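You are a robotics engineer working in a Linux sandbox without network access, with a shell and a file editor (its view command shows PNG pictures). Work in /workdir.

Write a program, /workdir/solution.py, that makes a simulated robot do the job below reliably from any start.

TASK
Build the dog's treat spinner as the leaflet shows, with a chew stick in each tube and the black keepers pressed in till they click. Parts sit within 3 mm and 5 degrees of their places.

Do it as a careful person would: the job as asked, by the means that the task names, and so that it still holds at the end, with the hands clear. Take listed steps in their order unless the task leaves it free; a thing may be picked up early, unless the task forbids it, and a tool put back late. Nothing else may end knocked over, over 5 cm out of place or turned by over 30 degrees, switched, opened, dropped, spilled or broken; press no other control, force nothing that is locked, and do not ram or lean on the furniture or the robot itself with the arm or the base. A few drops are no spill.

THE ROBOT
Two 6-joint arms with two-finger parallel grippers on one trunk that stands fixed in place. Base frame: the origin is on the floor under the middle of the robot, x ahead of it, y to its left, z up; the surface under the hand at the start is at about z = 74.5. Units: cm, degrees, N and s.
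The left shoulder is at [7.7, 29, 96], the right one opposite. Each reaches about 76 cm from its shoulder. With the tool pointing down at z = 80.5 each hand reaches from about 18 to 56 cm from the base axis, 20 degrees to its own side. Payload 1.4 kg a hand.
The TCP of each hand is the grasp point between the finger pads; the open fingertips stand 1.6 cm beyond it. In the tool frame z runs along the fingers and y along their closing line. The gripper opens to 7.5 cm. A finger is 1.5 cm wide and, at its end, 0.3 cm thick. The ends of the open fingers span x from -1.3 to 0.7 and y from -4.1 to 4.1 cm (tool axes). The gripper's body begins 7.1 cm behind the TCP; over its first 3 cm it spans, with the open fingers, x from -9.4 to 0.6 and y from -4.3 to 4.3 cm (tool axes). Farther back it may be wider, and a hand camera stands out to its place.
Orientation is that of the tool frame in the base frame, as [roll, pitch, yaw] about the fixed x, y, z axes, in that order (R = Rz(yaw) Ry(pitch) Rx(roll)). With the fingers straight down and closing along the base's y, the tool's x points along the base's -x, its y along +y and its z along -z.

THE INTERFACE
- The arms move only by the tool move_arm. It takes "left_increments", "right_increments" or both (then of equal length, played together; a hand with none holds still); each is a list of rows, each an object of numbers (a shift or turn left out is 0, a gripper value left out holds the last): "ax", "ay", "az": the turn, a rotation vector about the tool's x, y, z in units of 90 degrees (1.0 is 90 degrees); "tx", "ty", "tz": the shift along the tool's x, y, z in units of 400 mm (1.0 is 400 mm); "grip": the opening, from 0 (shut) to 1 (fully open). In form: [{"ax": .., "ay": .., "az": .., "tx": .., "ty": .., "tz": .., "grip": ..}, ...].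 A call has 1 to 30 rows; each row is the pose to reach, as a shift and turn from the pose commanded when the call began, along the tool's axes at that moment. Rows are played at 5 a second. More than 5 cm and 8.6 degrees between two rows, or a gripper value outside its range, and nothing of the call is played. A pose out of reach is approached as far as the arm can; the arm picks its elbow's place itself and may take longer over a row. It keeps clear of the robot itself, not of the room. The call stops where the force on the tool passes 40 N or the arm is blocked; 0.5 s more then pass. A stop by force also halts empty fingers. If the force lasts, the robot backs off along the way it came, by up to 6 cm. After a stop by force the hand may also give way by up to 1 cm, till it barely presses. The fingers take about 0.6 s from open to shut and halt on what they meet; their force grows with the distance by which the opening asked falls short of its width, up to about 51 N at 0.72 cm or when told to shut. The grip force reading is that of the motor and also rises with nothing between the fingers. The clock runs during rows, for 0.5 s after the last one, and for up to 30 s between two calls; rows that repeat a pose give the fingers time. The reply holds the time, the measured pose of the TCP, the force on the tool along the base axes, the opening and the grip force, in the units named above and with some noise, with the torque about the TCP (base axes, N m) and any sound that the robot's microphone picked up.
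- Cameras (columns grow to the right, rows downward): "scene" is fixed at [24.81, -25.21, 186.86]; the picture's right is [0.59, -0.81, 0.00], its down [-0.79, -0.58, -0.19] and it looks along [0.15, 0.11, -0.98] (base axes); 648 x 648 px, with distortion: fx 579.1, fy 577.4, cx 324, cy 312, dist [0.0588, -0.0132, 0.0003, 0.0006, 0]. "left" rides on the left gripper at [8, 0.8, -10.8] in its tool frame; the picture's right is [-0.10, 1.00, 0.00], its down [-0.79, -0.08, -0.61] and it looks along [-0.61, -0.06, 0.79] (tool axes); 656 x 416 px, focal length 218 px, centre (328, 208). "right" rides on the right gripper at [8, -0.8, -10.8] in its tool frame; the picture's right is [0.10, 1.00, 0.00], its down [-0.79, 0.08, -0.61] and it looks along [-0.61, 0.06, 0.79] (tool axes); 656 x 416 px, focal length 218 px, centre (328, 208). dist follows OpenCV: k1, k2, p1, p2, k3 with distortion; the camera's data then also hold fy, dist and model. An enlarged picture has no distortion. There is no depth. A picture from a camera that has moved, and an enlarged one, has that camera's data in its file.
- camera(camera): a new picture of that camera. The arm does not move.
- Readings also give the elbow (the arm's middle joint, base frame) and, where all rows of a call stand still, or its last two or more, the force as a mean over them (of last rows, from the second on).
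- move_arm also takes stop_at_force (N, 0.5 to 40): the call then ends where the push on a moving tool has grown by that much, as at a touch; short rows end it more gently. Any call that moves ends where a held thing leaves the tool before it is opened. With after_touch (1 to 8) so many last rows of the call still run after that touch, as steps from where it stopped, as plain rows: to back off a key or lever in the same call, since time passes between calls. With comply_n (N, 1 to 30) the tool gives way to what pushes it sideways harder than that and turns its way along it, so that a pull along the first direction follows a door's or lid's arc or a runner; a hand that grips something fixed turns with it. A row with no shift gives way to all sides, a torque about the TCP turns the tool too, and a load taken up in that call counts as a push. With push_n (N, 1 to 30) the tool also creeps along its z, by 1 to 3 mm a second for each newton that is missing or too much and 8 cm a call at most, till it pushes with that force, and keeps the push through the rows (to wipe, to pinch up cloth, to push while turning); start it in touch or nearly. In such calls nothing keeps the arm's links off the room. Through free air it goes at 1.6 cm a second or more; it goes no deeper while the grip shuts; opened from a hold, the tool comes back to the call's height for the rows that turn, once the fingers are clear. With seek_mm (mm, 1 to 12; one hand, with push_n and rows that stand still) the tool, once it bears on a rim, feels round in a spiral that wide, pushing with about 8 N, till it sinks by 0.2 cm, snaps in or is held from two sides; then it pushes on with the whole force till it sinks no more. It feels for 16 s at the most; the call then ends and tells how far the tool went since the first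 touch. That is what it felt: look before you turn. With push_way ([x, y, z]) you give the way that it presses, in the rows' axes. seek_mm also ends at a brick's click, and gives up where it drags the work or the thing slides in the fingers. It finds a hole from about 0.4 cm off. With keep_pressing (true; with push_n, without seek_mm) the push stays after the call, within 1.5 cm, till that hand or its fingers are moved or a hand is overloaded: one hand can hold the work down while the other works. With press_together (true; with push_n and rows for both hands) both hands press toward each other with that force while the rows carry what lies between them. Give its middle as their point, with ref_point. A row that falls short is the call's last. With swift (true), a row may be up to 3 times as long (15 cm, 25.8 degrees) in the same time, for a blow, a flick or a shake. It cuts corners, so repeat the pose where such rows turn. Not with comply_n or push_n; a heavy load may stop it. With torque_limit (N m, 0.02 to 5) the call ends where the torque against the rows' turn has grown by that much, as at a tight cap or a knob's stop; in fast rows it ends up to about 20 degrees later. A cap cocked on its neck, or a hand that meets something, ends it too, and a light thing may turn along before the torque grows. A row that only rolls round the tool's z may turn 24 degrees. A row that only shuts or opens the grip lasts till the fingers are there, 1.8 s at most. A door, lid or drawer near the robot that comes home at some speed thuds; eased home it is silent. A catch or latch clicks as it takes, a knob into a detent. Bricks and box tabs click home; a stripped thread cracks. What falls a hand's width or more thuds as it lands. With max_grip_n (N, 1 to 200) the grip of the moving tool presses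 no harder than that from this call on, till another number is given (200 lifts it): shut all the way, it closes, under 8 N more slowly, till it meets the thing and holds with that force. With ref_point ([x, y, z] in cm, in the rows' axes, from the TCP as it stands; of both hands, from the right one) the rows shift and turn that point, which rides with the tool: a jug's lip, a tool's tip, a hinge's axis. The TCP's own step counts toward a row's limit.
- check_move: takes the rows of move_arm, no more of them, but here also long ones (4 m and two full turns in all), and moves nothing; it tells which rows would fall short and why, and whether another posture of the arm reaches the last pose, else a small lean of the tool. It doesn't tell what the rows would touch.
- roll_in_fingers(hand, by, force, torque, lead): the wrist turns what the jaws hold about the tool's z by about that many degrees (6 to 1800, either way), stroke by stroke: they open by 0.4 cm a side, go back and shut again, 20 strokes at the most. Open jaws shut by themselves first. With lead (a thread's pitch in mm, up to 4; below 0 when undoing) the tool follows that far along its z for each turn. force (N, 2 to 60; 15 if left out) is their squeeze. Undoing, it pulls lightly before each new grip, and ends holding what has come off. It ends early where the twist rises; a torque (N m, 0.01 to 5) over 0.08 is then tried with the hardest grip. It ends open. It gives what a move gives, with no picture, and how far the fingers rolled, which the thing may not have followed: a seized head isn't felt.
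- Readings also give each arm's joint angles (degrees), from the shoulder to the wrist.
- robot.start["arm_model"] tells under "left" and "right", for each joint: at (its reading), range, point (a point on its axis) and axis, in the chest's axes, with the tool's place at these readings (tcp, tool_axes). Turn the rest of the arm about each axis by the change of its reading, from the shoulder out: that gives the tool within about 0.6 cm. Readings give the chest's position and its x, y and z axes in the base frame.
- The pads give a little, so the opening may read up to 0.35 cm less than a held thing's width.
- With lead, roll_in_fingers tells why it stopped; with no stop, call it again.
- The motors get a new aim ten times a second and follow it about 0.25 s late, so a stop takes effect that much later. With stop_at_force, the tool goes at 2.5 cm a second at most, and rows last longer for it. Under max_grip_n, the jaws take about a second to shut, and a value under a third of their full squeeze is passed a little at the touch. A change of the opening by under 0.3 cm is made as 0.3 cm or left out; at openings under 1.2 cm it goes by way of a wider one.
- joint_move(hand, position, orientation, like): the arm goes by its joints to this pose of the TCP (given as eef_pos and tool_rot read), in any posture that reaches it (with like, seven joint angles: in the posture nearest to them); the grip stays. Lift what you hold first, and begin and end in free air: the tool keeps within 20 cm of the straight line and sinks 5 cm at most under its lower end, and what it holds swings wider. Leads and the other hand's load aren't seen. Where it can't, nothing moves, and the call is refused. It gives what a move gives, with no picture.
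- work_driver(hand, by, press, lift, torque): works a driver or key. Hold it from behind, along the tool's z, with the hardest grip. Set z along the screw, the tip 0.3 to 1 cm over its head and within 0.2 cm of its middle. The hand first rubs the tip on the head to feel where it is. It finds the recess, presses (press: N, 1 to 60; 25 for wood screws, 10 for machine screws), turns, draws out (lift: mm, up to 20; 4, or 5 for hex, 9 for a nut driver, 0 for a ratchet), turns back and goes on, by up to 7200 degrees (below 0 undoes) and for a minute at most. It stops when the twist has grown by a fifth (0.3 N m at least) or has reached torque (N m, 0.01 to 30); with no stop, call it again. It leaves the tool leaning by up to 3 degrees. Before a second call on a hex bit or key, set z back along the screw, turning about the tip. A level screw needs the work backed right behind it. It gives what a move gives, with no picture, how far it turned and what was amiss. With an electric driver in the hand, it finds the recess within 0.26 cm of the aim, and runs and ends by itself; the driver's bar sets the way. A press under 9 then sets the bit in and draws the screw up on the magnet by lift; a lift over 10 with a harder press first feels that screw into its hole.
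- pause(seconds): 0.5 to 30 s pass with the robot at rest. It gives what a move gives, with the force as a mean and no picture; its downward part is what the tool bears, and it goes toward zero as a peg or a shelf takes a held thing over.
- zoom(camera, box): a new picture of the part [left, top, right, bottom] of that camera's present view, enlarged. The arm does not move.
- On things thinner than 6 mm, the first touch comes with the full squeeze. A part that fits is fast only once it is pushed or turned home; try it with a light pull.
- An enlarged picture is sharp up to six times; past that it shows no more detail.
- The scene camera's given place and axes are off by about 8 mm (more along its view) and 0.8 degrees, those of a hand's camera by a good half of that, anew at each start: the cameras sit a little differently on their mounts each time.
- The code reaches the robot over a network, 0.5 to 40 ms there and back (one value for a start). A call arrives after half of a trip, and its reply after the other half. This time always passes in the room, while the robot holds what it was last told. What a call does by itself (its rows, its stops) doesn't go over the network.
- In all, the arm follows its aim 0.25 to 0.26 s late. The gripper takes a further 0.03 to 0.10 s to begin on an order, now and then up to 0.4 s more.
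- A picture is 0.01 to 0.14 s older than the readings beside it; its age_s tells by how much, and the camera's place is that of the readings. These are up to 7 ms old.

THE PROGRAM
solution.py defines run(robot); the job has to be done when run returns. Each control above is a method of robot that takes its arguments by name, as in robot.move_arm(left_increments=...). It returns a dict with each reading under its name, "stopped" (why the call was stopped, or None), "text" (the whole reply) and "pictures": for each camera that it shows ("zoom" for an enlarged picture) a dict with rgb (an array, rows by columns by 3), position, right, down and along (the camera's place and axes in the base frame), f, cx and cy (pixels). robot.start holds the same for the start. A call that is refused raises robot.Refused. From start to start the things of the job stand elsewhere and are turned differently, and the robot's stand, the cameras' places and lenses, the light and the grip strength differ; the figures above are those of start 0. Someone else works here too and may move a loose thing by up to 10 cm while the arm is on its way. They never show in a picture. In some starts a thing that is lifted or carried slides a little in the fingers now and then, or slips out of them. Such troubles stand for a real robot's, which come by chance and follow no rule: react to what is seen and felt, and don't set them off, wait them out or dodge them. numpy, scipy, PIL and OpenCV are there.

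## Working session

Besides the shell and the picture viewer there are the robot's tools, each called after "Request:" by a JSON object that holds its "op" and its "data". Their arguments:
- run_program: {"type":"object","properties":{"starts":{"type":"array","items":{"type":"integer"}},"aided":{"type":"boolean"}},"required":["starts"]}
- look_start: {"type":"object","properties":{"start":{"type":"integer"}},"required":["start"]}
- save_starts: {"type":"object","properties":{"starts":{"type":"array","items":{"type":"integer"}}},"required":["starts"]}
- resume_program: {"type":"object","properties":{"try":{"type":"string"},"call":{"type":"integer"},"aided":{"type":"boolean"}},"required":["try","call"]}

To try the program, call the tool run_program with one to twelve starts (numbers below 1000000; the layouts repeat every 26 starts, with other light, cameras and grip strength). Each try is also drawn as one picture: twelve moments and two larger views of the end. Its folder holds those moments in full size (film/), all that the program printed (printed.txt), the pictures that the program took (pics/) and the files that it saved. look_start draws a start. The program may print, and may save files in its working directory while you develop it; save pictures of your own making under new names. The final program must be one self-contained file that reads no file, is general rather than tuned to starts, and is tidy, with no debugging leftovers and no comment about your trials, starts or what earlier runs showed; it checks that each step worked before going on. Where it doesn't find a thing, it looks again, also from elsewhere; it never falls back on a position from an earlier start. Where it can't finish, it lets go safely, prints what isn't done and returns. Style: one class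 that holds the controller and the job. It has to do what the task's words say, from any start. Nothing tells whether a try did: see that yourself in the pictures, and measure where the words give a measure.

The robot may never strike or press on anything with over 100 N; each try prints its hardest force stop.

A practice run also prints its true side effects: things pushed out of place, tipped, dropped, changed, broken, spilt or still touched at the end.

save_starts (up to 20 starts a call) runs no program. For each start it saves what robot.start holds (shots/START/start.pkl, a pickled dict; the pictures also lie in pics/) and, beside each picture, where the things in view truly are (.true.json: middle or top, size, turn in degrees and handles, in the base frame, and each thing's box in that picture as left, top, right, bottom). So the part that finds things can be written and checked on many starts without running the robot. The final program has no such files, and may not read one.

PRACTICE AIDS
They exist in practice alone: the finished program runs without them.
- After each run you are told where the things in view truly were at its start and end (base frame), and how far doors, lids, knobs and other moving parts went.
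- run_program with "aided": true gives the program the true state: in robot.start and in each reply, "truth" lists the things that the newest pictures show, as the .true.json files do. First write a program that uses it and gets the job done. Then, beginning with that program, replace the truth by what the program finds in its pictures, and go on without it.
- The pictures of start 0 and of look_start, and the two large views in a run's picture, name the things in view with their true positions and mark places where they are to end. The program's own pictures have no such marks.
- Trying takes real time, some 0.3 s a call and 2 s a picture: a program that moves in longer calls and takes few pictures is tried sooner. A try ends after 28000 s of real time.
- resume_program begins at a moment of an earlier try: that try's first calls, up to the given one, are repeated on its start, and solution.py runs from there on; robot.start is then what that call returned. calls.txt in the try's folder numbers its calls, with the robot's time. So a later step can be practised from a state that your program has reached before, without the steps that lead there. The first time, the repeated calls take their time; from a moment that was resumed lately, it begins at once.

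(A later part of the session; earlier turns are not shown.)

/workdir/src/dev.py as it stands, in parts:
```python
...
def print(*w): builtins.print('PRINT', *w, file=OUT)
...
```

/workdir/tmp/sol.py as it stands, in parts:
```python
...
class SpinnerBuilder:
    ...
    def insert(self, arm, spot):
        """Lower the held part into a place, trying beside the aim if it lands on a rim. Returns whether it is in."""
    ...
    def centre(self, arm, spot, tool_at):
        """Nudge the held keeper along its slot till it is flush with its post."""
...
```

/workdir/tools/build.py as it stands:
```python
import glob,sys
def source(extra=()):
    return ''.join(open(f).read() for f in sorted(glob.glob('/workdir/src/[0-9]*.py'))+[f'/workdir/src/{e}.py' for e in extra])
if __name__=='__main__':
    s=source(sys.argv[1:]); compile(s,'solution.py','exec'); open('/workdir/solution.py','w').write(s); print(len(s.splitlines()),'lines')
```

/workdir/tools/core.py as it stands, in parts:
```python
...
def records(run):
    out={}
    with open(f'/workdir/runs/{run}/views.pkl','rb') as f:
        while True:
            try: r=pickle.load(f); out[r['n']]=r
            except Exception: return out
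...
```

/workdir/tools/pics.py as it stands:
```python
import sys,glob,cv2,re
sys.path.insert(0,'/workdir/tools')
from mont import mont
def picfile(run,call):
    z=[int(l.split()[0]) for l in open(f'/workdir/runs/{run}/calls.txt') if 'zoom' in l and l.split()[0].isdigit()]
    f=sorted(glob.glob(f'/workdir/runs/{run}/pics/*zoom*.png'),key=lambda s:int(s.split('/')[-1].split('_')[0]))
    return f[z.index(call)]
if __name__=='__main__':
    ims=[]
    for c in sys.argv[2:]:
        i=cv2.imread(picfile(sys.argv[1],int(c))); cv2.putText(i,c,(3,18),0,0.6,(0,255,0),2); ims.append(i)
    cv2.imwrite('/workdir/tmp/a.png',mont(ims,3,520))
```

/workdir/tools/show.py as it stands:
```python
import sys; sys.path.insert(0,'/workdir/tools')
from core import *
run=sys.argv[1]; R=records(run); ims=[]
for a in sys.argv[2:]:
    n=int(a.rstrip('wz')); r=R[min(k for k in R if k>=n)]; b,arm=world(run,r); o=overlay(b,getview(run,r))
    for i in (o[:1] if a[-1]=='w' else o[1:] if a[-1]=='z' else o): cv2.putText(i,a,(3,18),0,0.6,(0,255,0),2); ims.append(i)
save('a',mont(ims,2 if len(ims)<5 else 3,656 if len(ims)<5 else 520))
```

```bash
cd /workdir && cat > tmp/fits.py <<'E'
import sys; sys.path.insert(0,'/workdir/tools')
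from core import *
np.set_printoptions(precision=1,suppress=True,linewidth=200)
run=sys.argv[1]; R=records(run)
for n in list(R)[:int(sys.argv[2])]:
    r=R[n]; f=7+18*(r['arm']=='right'); print(n,r['arm'][0],'%.2f %.2f'%r['fit'],r['state'][:7]*[1,1,1,57,1,1,57],r['state'][f:f+6]*57,r['T'][:3,3])
print(centre(int(run.split('start')[1])%26), R[list(R)[0]]['before'][0][:4])
E
python3 tmp/fits.py 019_start13 18; python3 - <<'E'
import sys; sys.path.insert(0,'/workdir/tools')
from core import *
np.set_printoptions(precision=1,suppress=True,linewidth=200)
for run in sorted(os.listdir('runs')):
    try: R=records(run)
    except Exception: continue
    if len(R)<40: continue
    r=R[max(R)]; F=np.array([x['fit'] for x in R.values()]); print(run,r['state'][7:13]*57,r['state'][25:31]*57,'first',(100*F[:9,0]).round(),'low',(F[:,0]<.7).mean().round(2),(F.max(1)<.7).mean().round(2))
E
python3 tools/show.py 019_start13 18w 21w 24w 28w 31w 33w
```

```text
6 l 0.79 0.00 [50.3 -7.2 75.3 -0.3  0.   0.   0. ] [0.4 0.6 1.1 0.5 0.5 1.9] [ 2.  48.  36.4]
9 l 0.93 0.79 [50.2 -7.2 75.3 -0.3 -0.1  0.  -0.1] [0.4 0.4 1.3 0.7 0.5 1.8] [-9.9 36.1 38.9]
12 l 0.84 0.94 [50.5 -7.4 75.3 -0.   0.  -0.1 -0.1] [0.3 0.6 1.  0.8 0.7 2.1] [ 1.6 24.3 39.1]
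16 l 0.89 0.96 [50.2 -7.4 75.   0.1  0.  -0.1 -0. ] [0.3 0.3 1.1 1.2 0.7 2.2] [-10.1  11.6  38.7]
20 r 0.54 0.00 [50.1 -7.6 74.5 -0.1  0.  -0.1 -0. ] [ 0.8 -2.4 -4.8  1.2 -0.8  3.1] [-1.7  0.4 44.2]
23 r 0.00 0.00 [50.1 -7.6 74.5 -0.1  0.  -0.1 -0. ] [ 0.8 -2.4 -4.8  1.2 -0.8  3.1] [ -9.9 -11.8  39.1]
26 r 0.00 0.00 [50.1 -7.6 74.5 -0.1  0.  -0.1 -0. ] [ 0.8 -2.4 -4.8  1.2 -0.8  3.1] [  0.7 -24.1  38.5]
30 r 0.00 0.00 [50.2 -7.5 74.3  0.   0.  -0.1 -0. ] [ 1.1 -3.5 -6.1  2.3 -1.   3.6] [-10.1 -35.6  39. ]
33 r 0.00 0.00 [50.2 -7.5 74.3  0.   0.  -0.1 -0. ] [ 1.1 -3.5 -6.1  2.3 -1.   3.6] [ -2.  -47.8  38.2]
38 l 0.85 0.00 [50.2 -7.4 74.4  0.2  0.  -0.1 -0. ] [0.2 0.3 2.3 0.1 0.7 2.4] [ 7.6 46.9 35.4]
41 l 0.95 0.90 [50.2 -7.4 74.4  0.3  0.  -0.  -0. ] [0.2 0.4 2.  0.3 0.7 2.4] [ 1.5 35.7 39. ]
44 l 0.93 0.94 [50.3 -7.4 74.5  0.3  0.  -0.1 -0. ] [0.2 0.5 1.9 0.3 0.7 2.4] [ 6.6 25.1 36.2]
48 l 0.93 0.96 [50.2 -7.4 74.5  0.2  0.  -0.1 -0. ] [0.2 0.4 1.9 0.5 0.7 2.3] [ 0.9 12.1 39.2]
52 r 0.00 0.00 [50.2 -7.4 74.5  0.2  0.  -0.1 -0. ] [ 1.1 -3.6 -6.2  2.6 -0.9  3.8] [ 8.2 -3.2 36.7]
55 r 0.00 0.00 [50.2 -7.4 74.5  0.2  0.  -0.1 -0. ] [ 1.1 -3.6 -6.2  2.6 -0.9  3.8] [  1.  -12.   38.8]
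58 r 0.00 0.00 [50.2 -7.4 74.5  0.2  0.  -0.1 -0. ] [ 1.1 -3.6 -6.2  2.6 -0.9  3.8] [  5.9 -22.6  36.4]
62 r 0.00 0.68 [50.7 -6.7 74.6  1.   0.8  2.3  5.7] [-0.6 -3.8 -5.8  2.5 -0.5  6.3] [  0.1 -37.9  38.6]
65 r 0.51 0.00 [50.  -7.7 74.5  0.2  2.2  4.5  5.7] [ 1.3 -4.2 -5.3  2.4 -1.2  3.1] [  5.6 -42.7  33.7]
[50.7 -7.5] [52.1 -7.4 75.3 -0. ]
015_start0 [-0.7  0.1  0.1  0.   2.   1.9] [ 0.2 -0.   0.2  0.2 -1.3 -0.9] first [85. 83. 90. 85. 84. 90. 88. 90. 82.] low 0.0 0.0
015_start3 [ 0.2 -0.4  0.6 -2.9 -0.  -1.2] [ 0.6 -0.   0.  -2.9  0.1  2.9] first [63. 74. 80. 71. 77. 76. 91. 91. 78.] low 0.02 0.02
016_start0 [-0.7  0.   0.1  0.1  1.9  1.9] [ 0.2 -0.2  0.6  0.  -1.4 -0.9] first [81. 79. 89. 80. 86. 83. 90. 89. 85.] low 0.0 0.0
016_start1 [-1.1 -0.3  0.1 -0.3  0.3 -1.7] [-0.5 -0.1  0.1  2.1 -1.1  0.5] first [73. 85. 81. 82. 80. 82. 85. 80. 76.] low 0.03 0.03
016_start3 [ 0.1 -0.3  0.3 -2.8 -0.1 -1. ] [ 0.1 -0.2  0.1 -2.9  0.4  3.1] first [65. 75. 82. 74. 80. 84. 85. 90. 75.] low 0.04 0.02
017_start0 [-0.7  0.1 -0.1  0.2  1.9  1.8] [ 0.2 -0.   0.5 -0.1 -1.4 -1.2] first [82. 81. 89. 79. 84. 88. 89. 91. 83.] low 0.01 0.01
017_start1 [-1.1 -0.2  0.1 -0.3  0.2 -1.6] [-0.5 -0.1  0.1  2.  -1.1  0.6] first [72. 85. 79. 84. 83. 85. 83. 83. 75.] low 0.03 0.02
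017_start2 [-0.1  0.1 -0.2 -1.1  1.5 -1.6] [ 1.1  0.4 -0.7 -1.7 -1.5 -2.3] first [67. 75. 77. 78. 77. 78. 86. 85. 89.] low 0.03 0.03
017_start3 [ 0.2 -0.2  0.4 -2.8  0.  -1. ] [ 0.2 -0.1  0.1 -3.   0.4  3.3] first [63. 75. 82. 71. 74. 80. 81. 88. 77.] low 0.03 0.01
018_start1 [-1.1 -0.1 -0.  -0.2  0.2 -1.6] [-0.5 -0.1  0.2  2.  -1.2  0.6] first [73. 85. 79. 83. 85. 85. 83. 83. 74.] low 0.01 0.01
018_start10 [-0.6 -0.1 -0.1  1.7  0.6 -1.2] [-0.2  0.1 -0.   2.7 -0.4 -1. ] first [73. 79. 80. 88. 83. 76. 82. 89. 88.] low 0.0 0.0
018_start6 [-0.8 -0.1  0.2  0.2  1.1  2.3] [ 0.1 -0.4  0.7  1.  -1.3  0.7] first [78. 87. 87. 86. 81. 83. 86. 87. 84.] low 0.0 0.0
018_start7 [-1.2 -0.2  0.1 -1.1  1.7 -2. ] [-0.4  0.4 -0.5  0.9  0.1  1.8] first [79. 88. 91. 87. 79. 69. 84. 84. 76.] low 0.0 0.0
018_start8 [-1.7 -0.4  0.3 -0.1  0.1 -4.7] [-1.3  1.1 -1.5  5.8 -0.7 -0.6] first [73. 84. 83. 83. 82. 80. 80. 79. 81.] low 0.0 0.0
018_start9 [-0.   0.2  0.7 -0.2  2.3 -0.2] [ 1.8  0.3  0.2 -1.5 -2.1  2.7] first [93. 93. 88. 82. 60. 83. 82. 85. 90.] low 0.01 0.0
019_start13 [ 0.3 -0.  -0.4  2.8  0.8  2.8] [-0.2 -6.7 -2.8  1.9  1.1  3.9] first [79. 93. 84. 89. 54.  0.  0.  0.  0.] low 0.46 0.43
019_start19 [ 0.7  0.2  0.3  0.8 -0.   0.6] [ 0.1 -0.1  0.5 -0.8  1.2 -0.5] first [61. 74. 76. 80. 75. 75. 82. 82. 86.] low 0.01 0.0
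019_start2 [-0.2  0.3 -0.1 -1.4  1.6 -1.3] [ 0.7  0.3 -0.2 -1.8 -1.5 -2.4] first [64. 75. 77. 77. 78. 79. 85. 84. 87.] low 0.02 0.01
019_start21 [-0.   0.1 -0.6  5.7 -0.1  1.1] [ 0.4  0.4 -1.1  5.5 -1.9 -3.1] first [87. 88. 88. 80. 85. 66. 85. 88. 91.] low 0.05 0.01
019_start24 [-0.6  0.2  0.1 -0.   0.7 -2.7] [ 0.6  0.4 -0.   0.7 -1.9  2.6] first [74. 81. 85. 87. 93. 89. 89. 84. 83.] low 0.0 0.0
```

View /workdir/tmp/a.png

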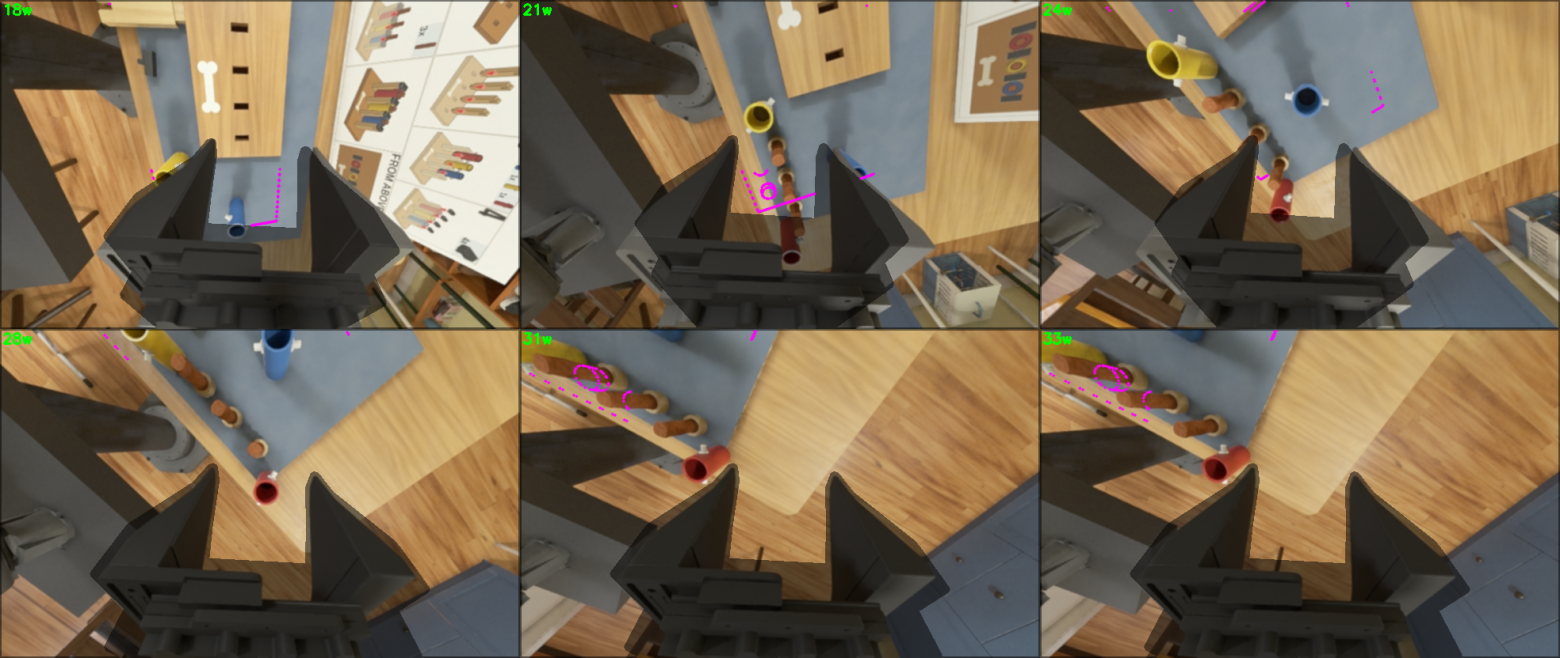

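```bash
cd /workdir && wc -l src/*.py && cat src/10_geom.py src/20_shapes.py src/25_grasps.py
```

```text
    88 src/10_geom.py
   256 src/20_shapes.py
   127 src/25_grasps.py
   212 src/30_vision.py
   132 src/35_spot.py
   233 src/40_robot.py
   139 src/50_see.py
   102 src/60_find.py
   186 src/70_plan.py
   189 src/80_act.py
   122 src/90_job.py
    49 src/dev.py
    30 src/exp2.py
    25 src/spy.py
  1890 total
"""Builds the dog's treat spinner: posts, tubes, keepers and chew sticks, in the leaflet's order.

Things are found and followed by fitting edge models to the camera pictures. Each hand camera is
located against the work board, which shows where the soft arm truly is. A planner chooses grasps
and regrasps that are in reach and clear, and each step is checked by eye before the next begins.
Lengths are in cm and angles in radians; poses are 4 x 4 matrices, in the board's frame unless noted.
"""
import collections
import functools
import itertools
from types import SimpleNamespace as Record

import cv2
import numpy as np
from scipy.spatial import ConvexHull, cKDTree
from scipy.spatial.transform import Rotation

DEG = np.pi / 180
X, Y, Z = np.eye(3)


# ---------------------------------------------------------------- poses

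def rot(axis, angle):
    """Rotation matrices about a coordinate axis (0, 1 or 2)."""
    angle = np.asarray(angle, float)
    i, j = (axis + 1) % 3, (axis + 2) % 3
    R = np.zeros(angle.shape + (3, 3))
    R[..., axis, axis] = 1
    R[..., i, i] = R[..., j, j] = np.cos(angle)
    R[..., j, i] = np.sin(angle)
    R[..., i, j] = -np.sin(angle)
    return R


def pose(R, p=(0, 0, 0)):
    T = np.zeros(np.broadcast_shapes(np.shape(R)[:-2], np.shape(p)[:-1]) + (4, 4))
    T[..., :3, :3], T[..., :3, 3], T[..., 3, 3] = R, p, 1
    return T


def shift(p):
    return pose(np.eye(3), p)


def inverse(T):
    R = np.swapaxes(T[..., :3, :3], -1, -2)
    return pose(R, -(R @ T[..., :3, 3:])[..., 0])


def apply(T, points):
    """Points (n x 3) carried by one pose or by a stack of poses."""
    return np.asarray(points) @ np.swapaxes(T[..., :3, :3], -1, -2) + T[..., None, :3, 3]


def twist(v, pivot):
    """The motion that turns by the rotation vector v[3:] about pivot and shifts by v[:3]."""
    R = Rotation.from_rotvec(v[..., 3:]).as_matrix()
    return pose(R, pivot - R @ pivot + v[..., :3])


def difference(A, B):
    """Shift and rotation vector, along the base axes, that take pose B to pose A."""
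    turn = Rotation.from_matrix(A[:3, :3] @ B[:3, :3].T).as_rotvec()
    return np.r_[A[:3, 3] - B[:3, 3], turn]


def within(A, B, limits):
    """Whether two poses agree within limits (cm, degrees) along and about the base axes."""
    return bool((np.abs(difference(A, B)) < np.multiply(limits, (1, 1, 1, DEG, DEG, DEG))).all())


def apart(A, B):
    """Distance and angle between two poses."""
    v = difference(A, B)
    return np.linalg.norm(v[:3]), np.linalg.norm(v[3:])


def spread(shifts, turns, R=np.eye(3)):
    """Covariance of a pose, from its deviations (cm, degrees) along and about the axes of R."""
    root = np.kron(np.eye(2), R) * np.r_[np.ones(3) * shifts, np.ones(3) * turns * DEG]
    return root @ root.T


def unit(v):
    return v / np.maximum(np.linalg.norm(v, axis=-1, keepdims=True), 1e-9)


# ---------------------------------------------------------------- shapes

def box(x, y, z):
    """Corners of a box; each extent is a (low, high) pair or a half width."""
    return np.array(list(itertools.product(*[e if np.ndim(e) else (-e, e) for e in (x, y, z)])), float)


def drum(radius, low, high, sides=32):
    a = np.arange(sides) * 2 * np.pi / sides
    return np.vstack([np.c_[radius * np.cos(a), radius * np.sin(a), np.full(sides, z)] for z in (low, high)])


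def convex(points):
    hull = ConvexHull(points)
    corners = hull.points[hull.vertices]
    centre = (corners.min(0) + corners.max(0)) / 2
    return Record(hull=hull, planes=np.unique(hull.equations.round(6) + 0.0, axis=0), corners=corners,
                  centre=centre, radius=np.linalg.norm(corners - centre, axis=1).max())


def outside(solid, points):
    """How far points lie outside the farthest face of a convex solid."""
    return (solid.planes[:, :3] @ points.reshape(-1, 3).T + solid.planes[:, 3:]).max(0).reshape(points.shape[:-1])


def sample_edges(edges, step):
    """Evenly spaced rows of (point, direction, two face normals) on edges given as (from, to, normals)."""
    edges = np.array(edges, float)
    length = np.linalg.norm(edges[:, 1] - edges[:, 0], axis=1)
    ends = np.cumsum(length)
    at = np.arange(step / 2, ends[-1], step)
    k = np.searchsorted(ends, at)
    rows = edges[k]
    way = unit(rows[:, 1] - rows[:, 0])
    rows[:, 0], rows[:, 1] = rows[:, 1] - way * (ends[k] - at)[:, None], way
    return rows


def thinned(points, step):
    return points[np.unique(np.floor(points / step), axis=0, return_index=True)[1]]


def make_shape(pieces, step, marks=(), blocks=(), hollows=(), blur=0.02):
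    """A shape of convex pieces, with outlines (marks) on level faces and plain blocks to keep clear of."""
    solids, rows = [convex(p) for p in pieces], []
    for solid in solids:
        hull, edges = solid.hull, []
        for i, j in itertools.product(range(len(hull.simplices)), range(3)):
            a, b = hull.equations[[i, hull.neighbors[i, j]], :3]
            if i < hull.neighbors[i, j] and a @ b < 0.9999:
                edges.append([*hull.points[np.delete(hull.simplices[i], j)], a, b])
        own = sample_edges(edges, step)
        P, _, A, B = own.transpose(1, 0, 2)
        cos = (A * B).sum(1, keepdims=True)
        probes = np.array([P + 0.01 * A - 0.03 * unit(B - cos * A), P + 0.01 * B - 0.03 * unit(A - cos * B),
                           P + 0.02 * (A + B)])
        covered = np.zeros(probes.shape[:2], bool)
        for other in solids:
            covered |= outside(other, probes) < 0
        rows.append(own[np.where(covered[0] == covered[1], ~covered[0], covered[2])])
    for line in marks:
        rows.append(sample_edges([[a, b, Z, Z] for a, b in zip(line, line[1:])], min(step, 0.25)))
    P, way, A, B = np.concatenate(rows).transpose(1, 0, 2)
    cos = (A * B).sum(1)
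    corners = np.vstack([s.corners for s in solids])
    core = P - 0.45 * unit(A + B)
    core = thinned(core[np.min([outside(solid, core) for solid in solids], 0) < -0.2], 4 * step)
    return Record(solids=solids, points=P, ways=way, faces=(A, B), crease=(cos < 0.6) | (cos > 0.9999),
                  corners=corners, blocks=blocks, hollows=[convex(h) for h in hollows], blur=blur, core=core,
                  skin=thinned(np.vstack([corners, P]), 0.7))


def with_edges(shape, keep):
    """The shape with only some of its edge points."""
    shape.points, shape.ways, shape.crease = shape.points[keep], shape.ways[keep], shape.crease[keep]
    shape.faces = [face[keep] for face in shape.faces]
    return shape


def oblong(x, y, z, half_x, half_y):
    return np.array([(x + i * half_x, y + j * half_y, z) for i, j in ((1, 1), (1, -1), (-1, -1), (-1, 1), (1, 1))])


def arc(radius, z, first=0, last=360):
    a = np.linspace(first, last, 33) * DEG
    return np.c_[radius * np.cos(a), radius * np.sin(a), np.full(33, z)]


def rounded(corners, radius):
    """A box with its edges rounded off."""
    centre = corners.mean(0)
    inner = corners - radius * np.sign(corners - centre)
    dents = [np.roll([1, 0.41, 0.41], k) for k in range(3)]
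    return np.vstack([inner + radius * d * np.sign(corners - centre) for d in dents])


# The board's frame lies in the middle of its top, x away from the robot. Each part's frame lies in
# its middle and is parallel to the board's once the part is built in.
BASE_TOP, TABLE_TOP, TABLE_FRONT = 2.2, -0.8, -21.0
POST_Y = 6.2 * np.array([1.5, 0.5, -0.5, -1.5])
TUBE_Y = (POST_Y[1:] + POST_Y[:-1]) / 2
POST_RACK = [(-4.0, 20.75 + 5.5 * k, 1.6) for k in range(4)]
KEEPER_RACK = [(-12.5, 20.75 + 5.5 * k, 1.1) for k in range(4)]
CUPS = [(-12.5, -21.0 - 7.0 * k, 0.0) for k in range(3)]
MAT_POINTS = np.array(list(itertools.product(range(-16, 17, 2), range(-40, 41, 2), [0.05])))


def plank_shape(pieces, holes, marks=(), blocks=None, hollows=()):
    """A shape with holes that reach down to the mat. Its long edges get fewer points than its short ones."""
    hollows = [*hollows, *(np.vstack([hole, hole * (1, 1, 0)]) for hole in holes)]
    shape = make_shape(pieces, 0.4, [*holes, *marks], blocks or pieces, hollows)
    return with_edges(shape, (np.abs(shape.ways[:, 1]) < 0.99) | (np.arange(len(shape.ways)) % 5 < 2))


def board_shape():
    boxes = [box(17, 41, (TABLE_TOP, 0)), box((-6.2, -1.8), (18.5, 39.5), (0, 1.6)),
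             box((-14.5, -10.5), (18.5, 39.5), (0, 1.1))]
    holes = [oblong(*hole, 1.47, 0.67) for hole in POST_RACK] + [oblong(*hole, 0.49, 0.87) for hole in KEEPER_RACK]
    return plank_shape(boxes + [drum(1.65, 0, 2.0) + cup for cup in CUPS], holes, (),
                       boxes + [drum(1.7, 0, 2.0, 8) + cup for cup in CUPS], [drum(1.1, 0, 2.0) + cup for cup in CUPS])


def base_shape():
    bone = np.vstack([arc(0.93, BASE_TOP, 143, -90) + (0.76, 3.33, 0), (0.75, 0, BASE_TOP)])
    return plank_shape([box(8.5, 13.5, (0, BASE_TOP))], [oblong(0, y, BASE_TOP, 1.41, 0.61) for y in POST_Y],
                       [bone * (i, j, 1) - 5.69 * X for i in (1, -1) for j in (1, -1)])


def post_shape():
    prong = np.vstack([box((0.44, 2), 0.89, (4.2, 5.98)), box((0.66, 2), 0.89, (4.2, 6.2))])
    tenon = np.vstack([box(1.4, 0.61, (-6.0, -4.6)), box(1.2, 0.45, (-6.2, -4.6))])
    return make_shape([box(2, 0.89, (-4.6, 4.2)), prong, prong * (-1, 1, 1), tenon], 0.25,
                      blocks=[box(2, 0.9, (-4.6, 6.2)), box(1.4, 0.6, (-6.2, -4.6))])


def keeper_shape():
    cap = box(1.98, 0.87, (-0.18, 1.2))
    tongue = np.vstack([box(0.4, 0.78, (-1.05, -0.18)), box(0.25, 0.78, (-1.2, -0.18))])
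    shape = make_shape([rounded(cap, 0.15), tongue], 0.15, blocks=[cap, box(0.4, 0.8, (-1.2, -0.2))])
    shape.crease[:] = False
    return shape


def tube_shape():
    lay, axle = rot(0, 90 * DEG), 2.1 * Z
    pins = [drum(radius, side * start, side * end, 16) @ lay + axle
            for side in (1, -1) for radius, start, end in ((0.41, 2.02, 3.0), (0.72, 1.75, 2.02))]
    return make_shape([drum(1.9, -4.75, 4.75, 48)] + pins, 0.2, [arc(1.54, 4.75)],
                      [drum(1.8, -4.75, 4.7, 20), box(0.4, 3.0, 0.4) + axle], [drum(1.55, -4.5, 4.75)])


SHAPES = {"board": board_shape(), "base": base_shape(), "post": post_shape(), "keeper": keeper_shape(),
          "tube": tube_shape(), "stick": make_shape([drum(0.95, -4.8, 4.8)], 0.3, blocks=[drum(1.0, -4.8, 4.8, 12)], blur=0.12)}


# ---------------------------------------------------------------- arms

SIDE = {"left": 1, "right": -1}
JOINT_LOW = np.array([-140, -88, -88, -178, -88, -118]) * DEG
JOINT_HIGH = np.array([140, 118, 85, -2, 88, 118]) * DEG
POINT_DOWN = np.diag([-1.0, 1, -1])
JOINT_STIFFNESS = 100 * np.array([400, 400, 400, 11, 11, 11])
FULL_OPENING, EMPTY_OPENING, ARM_LENGTH, TABLE_HEIGHT = 7.5, 0.3, 52.0, 74.5
REST = {hand: np.array([42 * side, -15, 0, -40, 0, 0]) * DEG for hand, side in SIDE.items()}


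def arm_frames(hand, q):
    """Frames of the shoulder, elbow, forearm's end, wrist and tool at the joint angles q."""
    T, frames = pose(rot(2, q[..., 0]), (6, 30 * SIDE[hand], 96)), []
    for k, (axis, link) in enumerate([(1, (2, 0, 0)), (1, (0, 0, 26.4)), (1, (24.5, 0, 6)), (0, (0, 0, -7.4))]):
        T = T @ pose(rot(axis, q[..., k + 1]), link)
        frames.append(T)
    return frames + [T @ pose(rot(2, q[..., 5])) @ pose(POINT_DOWN, (-4.4, 0, -16.63))]


def solve_arm(hand, T):
    """Joint angles, with their margin, for tool poses in the robot's base frame."""
    R = T[..., :3, :3]
    wrist = T[..., :3, 3] - R @ (4.4, 0, 16.63) - (6, 30 * SIDE[hand], 96)
    swing = np.arctan2(wrist[..., 1], wrist[..., 0])
    M = rot(2, -swing) @ R @ POINT_DOWN
    pitch = np.arctan2(M[..., 0, 2], M[..., 2, 2])
    out = np.hypot(wrist[..., 0], wrist[..., 1]) - 2 + 7.4 * np.sin(pitch)
    up = wrist[..., 2] + 7.4 * np.cos(pitch)
    upper, fore = 26.4, np.hypot(24.5, 6)
    bend = np.arccos(np.clip((out ** 2 + up ** 2 - upper ** 2 - fore ** 2) / (2 * upper * fore), -1, 1))
    lean = np.arctan2(out, up) - np.arctan2(fore * np.sin(bend), upper + fore * np.cos(bend))
    elbow = bend - np.arctan2(24.5, 6)
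    q = np.stack([swing, lean, elbow, pitch - lean - elbow, -np.arcsin(np.clip(M[..., 1, 2], -1, 1)),
                  np.arctan2(M[..., 1, 0], M[..., 1, 1])], -1)
    return q, joint_margin(q)


def joint_torques(hand, q, point, force):
    """The joints' torques (N cm) with which the tool exerts a force at a point given in its own frame."""
    frames = arm_frames(hand, q)
    axes = np.array([Z] + [T[:3, 1] for T in frames[:3]] + [frames[3][:3, 0], frames[3][:3, 2]])
    origins = np.array([(6, 30 * SIDE[hand], 96)] + [T[:3, 3] for T in frames[:4] + frames[3:4]])
    return np.cross(axes, apply(frames[-1], [point]) - origins) @ force


def joint_margin(q):
    """How many degrees the joints keep from their ends and from a stretched elbow."""
    bend = q[..., 2] + np.arctan2(24.5, 6)
    return np.minimum(np.minimum(q - JOINT_LOW, JOINT_HIGH - q).min(-1), (bend - 15 * DEG) / 2) / DEG


def hand_pieces(opening):
    """Convex pieces of a hand in its tool frame: fingertips, the rest of the fingers, slide and motor."""
    levels = [box((back, 0.6), (opening / 2 + inner, opening / 2 + outer), (z, z)) for back, inner, outer, z in
              ((-0.6, 0.02, 0.28, 1.46), (-3.0, 0.16, 0.72, -0.9), (-7.3, 0.3, 2.7, -4.6), (-9.4, 0.3, 2.7, -5.0),
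               (-9.4, 0.3, 2.7, -6.8))]
    fingers = [np.vstack(levels[a:b]) * (1, side, 1) for a, b in ((0, 2), (1, 3), (2, 5)) for side in (1, -1)]
    return fingers + [box((-9.4, 0.6), 4.6, (-8.8, -6.1)), drum(3.3, -20, -8.8, 8) - 4.4 * X]


def fingertip_shape():
    """The outline of the open fingertips."""
    shape = make_shape(hand_pieces(FULL_OPENING)[:2], 0.1)
    shape.crease[:] = False
    return with_edges(shape, shape.points[:, 2] > -0.85)


@functools.lru_cache(None)
def hand_balls(width, gap):
    """Balls (x, y, z, radius) that cover a hand, margin included, as it shuts on width from gap a side."""
    def line(a, b, count):
        return np.linspace(a, b, count)

    inner, outer = width / 2 - 0.05, width / 2 + gap
    half = []
    for y in ((inner, inner, inner + 0.4), (outer + 0.2, outer + 0.65, outer + 2.6)):
        half += [line((0.5, y[0], 1.5, 0.2), (-0.55, y[0], 1.5, 0.2), 3),
                 line((0.5, y[0], 1.5, 0.2), (0.5, y[1], -0.9, 0.25), 5)[1:],
                 line((-0.55, y[0], 1.5, 0.2), (-2.9, y[1], -0.9, 0.25), 6)[1:],
                 line((0.5, y[1], -0.9, 0.25), (0.5, y[2], -4.6, 0.5), 5)[1:],
                 line((-2.9, y[1], -0.9, 0.25), (-6.8, y[2], -4.4, 0.5), 6)[1:],
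                 line((-8.1, y[2], -4.8, 0.5), (-9.3, y[2], -5.1, 0.5), 2)]
    side = max(outer + 2.2, 4.0)
    half += [line((0.1, side, -6.8, 1.0), (-8.9, side, -6.8, 1.0), 6),
             line((0.1, 0.8, -6.8, 1.0), (0.1, side, -6.8, 1.0), 4)[:3],
             line((-8.9, 0.8, -6.8, 1.0), (-8.9, side, -6.8, 1.0), 4)[:3],
             line((-1.8, 1.5, -8.0, 2.3), (-7.0, 1.5, -8.0, 2.3), 3)]
    middle = [line((-4.4, 0, -10.5, 4.0), (-4.4, 0, -16.6, 4.6), 3), [(-8.2, 0, -9.8, 2.3), (8.6, 0, -11.8, 3.1)],
              line((0.5, 0, -12.2, 1.4), (6, 0, -12.2, 1.6), 4)]
    half = np.vstack(half)
    return np.float32(np.vstack([half, half * (1, -1, 1, 1)] + middle))


def arm_balls(hand, q):
    """Centres and radii of balls that cover the forearm and the wrist."""
    _, elbow, end, wrist, _ = arm_frames(hand, q)
    centres = [apply(elbow, [(8, 0, 6), (14, 0, 6), (20, 0, 6)]), apply(end, [(0, 0, 0), (5.5, 0, -2), (5.5, 0, -7.4)])]
    return np.concatenate(centres, -2), np.array([5, 5, 5, 5, 4.5, 4.8])


# ---------------------------------------------------------------- grasps and places

FINGER_GAP = 0.3
# How far (cm, degrees) a part may seem to be off its seat: while it is still held, and once it has been let go.
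SNUG = {"post": (0.6, 0.6, 0.5, 6, 6, 6), "tube": (0.6, 0.6, 0.6, 7, 12, 7),
        "keeper": (0.4, 0.12, 0.65, 5, 6, 6), "stick": (1.0, 1.0, 1.2, 12, 12, 180)}
IN_PLACE = {"post": (0.35, 0.3, 0.3, 3, 3, 4), "tube": (0.35, 0.3, 0.3, 4, 4, 10),
            "keeper": (0.3, 0.3, 0.3, 5, 5, 5), "stick": (1.0, 1.0, 1.0, 15, 15, 180)}
FOOT = {"post": -6.2, "tube": 2.1, "keeper": -1.2, "stick": -4.8}
PAD_POINT, FINGERTIP = 1.0 * Z, 1.5 * Z


def like_turns(kind):
    """The turns that leave a part as it is."""
    if kind == "stick":
        return pose(np.array([rot(2, a * DEG) @ rot(0, b * DEG) for b in (0, 180) for a in range(0, 360, 15)]))
    return pose(rot(2, [0, np.pi]))


def grasp_lines(kind):
    """Closing directions of a part, each with the width, the points that the pads may aim at, and a cost."""
    def points(*axes):
        return np.array(list(itertools.product(*axes)), float)

    if kind == "post":
        along = (-3.8, -2, 0, 1.5, 3, 4.2, 5.4)
        return [(X, 4.0, points([0], (-0.4, 0, 0.4), along), 0), (Y, 1.8, points((-1, 0, 1), [0], (-2, 0, 1.5, 3)), 0),
                (X, 4.0, points([0], (-0.95, 0.95), (-2, 0, 2)), 4), (X, 2.8, points([0], [0], (-5.5, -5.9)), 4),
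                *((rot(2, a * DEG) @ X, 4.4, points([0], [0], along), 6) for a in (-24, 24))]
    if kind == "keeper":
        return [(X, 4.0, points([0], (-0.5, -0.25, 0, 0.25, 0.5), (0.2, 0.5, 0.8, 1.0)), 0),
                (Y, 1.8, points((-1.9, -1.6, -1.1, -0.4, 0.4, 1.1, 1.6, 1.9), [0], (0.2, 0.6, 0.9, 1.15)), 0),
                *((line, 1.4, points([1.5], (-0.2, 0.2), [0.5]), 0) for line in (Z, -Z))]
    if kind == "tube":
        return [(rot(2, a * DEG) @ X, 3.8, points([0], [0], (-3.7, -2, 0, 2, 3, 4)), 0) for a in range(0, 180, 15)]
    return [(X, 2.0, points([0], [0], (0, 2, 3.6, 4.2)), 0)]


@functools.lru_cache(None)
def grasps(kind):
    """All ways to hold a part: tool poses in its frame, widths, and costs that grow as the pads get less of it.

    They come in equal groups, one for each of the part's like turns.
    """
    shape = SHAPES[kind]
    pad = np.array([(x, 0, z) for x in np.arange(-1.3, 0.6, 0.2) for z in np.arange(-0.7, 1.6, 0.2) if x - z > -2.2])
    poses, widths, costs = [], [], []
    for line, width, aims, cost in grasp_lines(kind):
        across = Z if line[2] == 0 else X
        R = np.c_[np.cross(line, across), line, across] @ rot(1, np.arange(0, 360, 5 if kind == "keeper" else 10) * DEG)
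        T = pose(R[:, None], aims - R[:, None] @ PAD_POINT).reshape(-1, 4, 4)
        touch = apply(T, pad)
        block = min(shape.blocks, key=lambda block: abs(np.ptp(block @ line) - width))
        share = (outside(convex(block), touch) < 0).mean(1)
        if kind in ("tube", "stick"):
            share = 2 * ((np.hypot(touch[..., 0], touch[..., 1]) < 0.3) & (np.abs(touch[..., 2]) < 4.7)).mean(1)
        fits = share > (0.07 if cost else 0.13)
        skin = apply(inverse(T), shape.skin)
        for k, piece in enumerate(hand_pieces(width) + [box((-1.5, 10), 2, (-13.5, -10.5))]):
            near = outside(convex(piece), skin) < (1.0 if k >= 6 else 0.25 if cost else 0.6)
            fits &= ~(near & ((np.abs(skin[..., 1]) > width / 2 + 0.05) | (k >= 6))).any(1)
        if kind == "tube" and abs(line[1]) > 0.6:
            along = apply(T, [PAD_POINT])[:, 0, 2]
            fits &= np.where(T[:, 2, 2] < 0, along > 2.5, (along < -1) & (T[:, 2, 2] > 0.3))
        lever = np.linalg.norm(apply(T, [PAD_POINT])[:, 0], axis=1)
        poses.append(T[fits])
        widths.append(np.full(fits.sum(), width))
        costs.append((cost + 3 * np.exp(-share / 0.15) + 0.04 * lever)[fits])
    turns = like_turns(kind)
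    return Record(T=(turns[:, None] @ np.concatenate(poses)).reshape(-1, 4, 4),
                  width=np.tile(np.concatenate(widths), len(turns)), cost=np.tile(np.concatenate(costs), len(turns)))


def place(T, cost=0.0, entry=0.0, proud=0.0, way=(0, 0, 3.0), seat=False, pressed=False):
    """Somewhere to put a part. It comes from T + way, is guided from entry above T, and is let go proud above T."""
    return Record(T=T, on_base=T, cost=cost, entry=entry, proud=proud, way=np.array(way), seat=seat, pressed=pressed, part=None)


def askew(spot, part):
    """Ways to let a part go on one edge, tilted, so that it settles at a place on level ground."""
    angle, corners = (20 if part.kind == "keeper" else 12) * DEG, part.shape.corners
    poses = [spot.T @ pose(rot(axis, side * angle)) for axis in range(3) for side in (1, -1)
             if abs(spot.T[2, axis]) < 0.5 and not spot.entry]
    ground = apply(spot.T, corners)[:, 2].min()
    return [place(shift((ground - apply(T, corners)[:, 2].min()) * Z) @ T, spot.cost + 2, proud=spot.proud) for T in poses]


def seats(kind):
    """Where the parts of a kind belong, from left to right."""
    rows, z, entry, proud, way = {"post": (POST_Y, 6.8, 1.6, 0, (0, 0, 3.5)),
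                                  "tube": (TUBE_Y, 9.3, 2.0, 0, (-5, 0, 2.7)),
                                  "keeper": (POST_Y, 13.2, 1.0, 0, (0, 0, 3.0)),
                                  "stick": (TUBE_Y, 10.8, 8.1, 0.15, (0, 0, 9.8))}[kind]
    return [place(shift((0, y, z)), 0, entry, proud, way, True, kind == "keeper") for y in rows]


def pushed(part, contact, way):
    """The poses that a part goes through as a point of it is pushed along way, in six steps."""
    poses, size = [part.T], np.hypot(*(part.shape.core @ part.T[:2, :3].T).T).mean() + 0.3
    for point in np.linspace(contact, contact + way, 6, endpoint=False):
        lever = (point - poses[-1][:3, 3]) * (1, 1, 0)
        move = (size ** 2 * way + (lever @ way) * lever) / (size ** 2 + lever @ lever) / 6
        poses.append(twist(np.r_[move, np.cross(lever, move) / size ** 2], poses[-1][:3, 3]) @ poses[-1])
    return np.array(poses)


def column(points):
    """An obstacle: the points and everything under them, since the hands come from above."""
    solid = convex(np.vstack([points, points * (1, 1, 0) - 30 * Z]))
    solid.low, solid.high, solid.planes = solid.corners.min(0), solid.corners.max(0), np.float32(solid.planes)
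    return solid


def clearance(centres, radii, obstacles, horizon=1.0):
    """For each set of balls (n x balls x 3), its least room to each obstacle (n x obstacles), up to horizon."""
    room = np.full((len(centres), len(obstacles)), horizon)
    if room.size:
        xyz, radii = np.ascontiguousarray(centres.T, np.float32), np.broadcast_to(np.float32(radii), centres.shape[1:2])
        low, high = xyz.min(2) - radii - horizon, xyz.max(2) + radii + horizon
        bounds = np.array([(solid.low, solid.high) for solid in obstacles])[..., None]
        near = ((high > bounds[:, 0]) & (low < bounds[:, 1])).all(1)
        for k in np.flatnonzero(near.any(1)):
            gaps = outside(obstacles[k], xyz.compress(near[k], 1).reshape(3, -1).T).reshape(-1, len(centres))
            room[:, k] = (gaps - radii[near[k], None]).min(0).clip(max=horizon)
    return room
```

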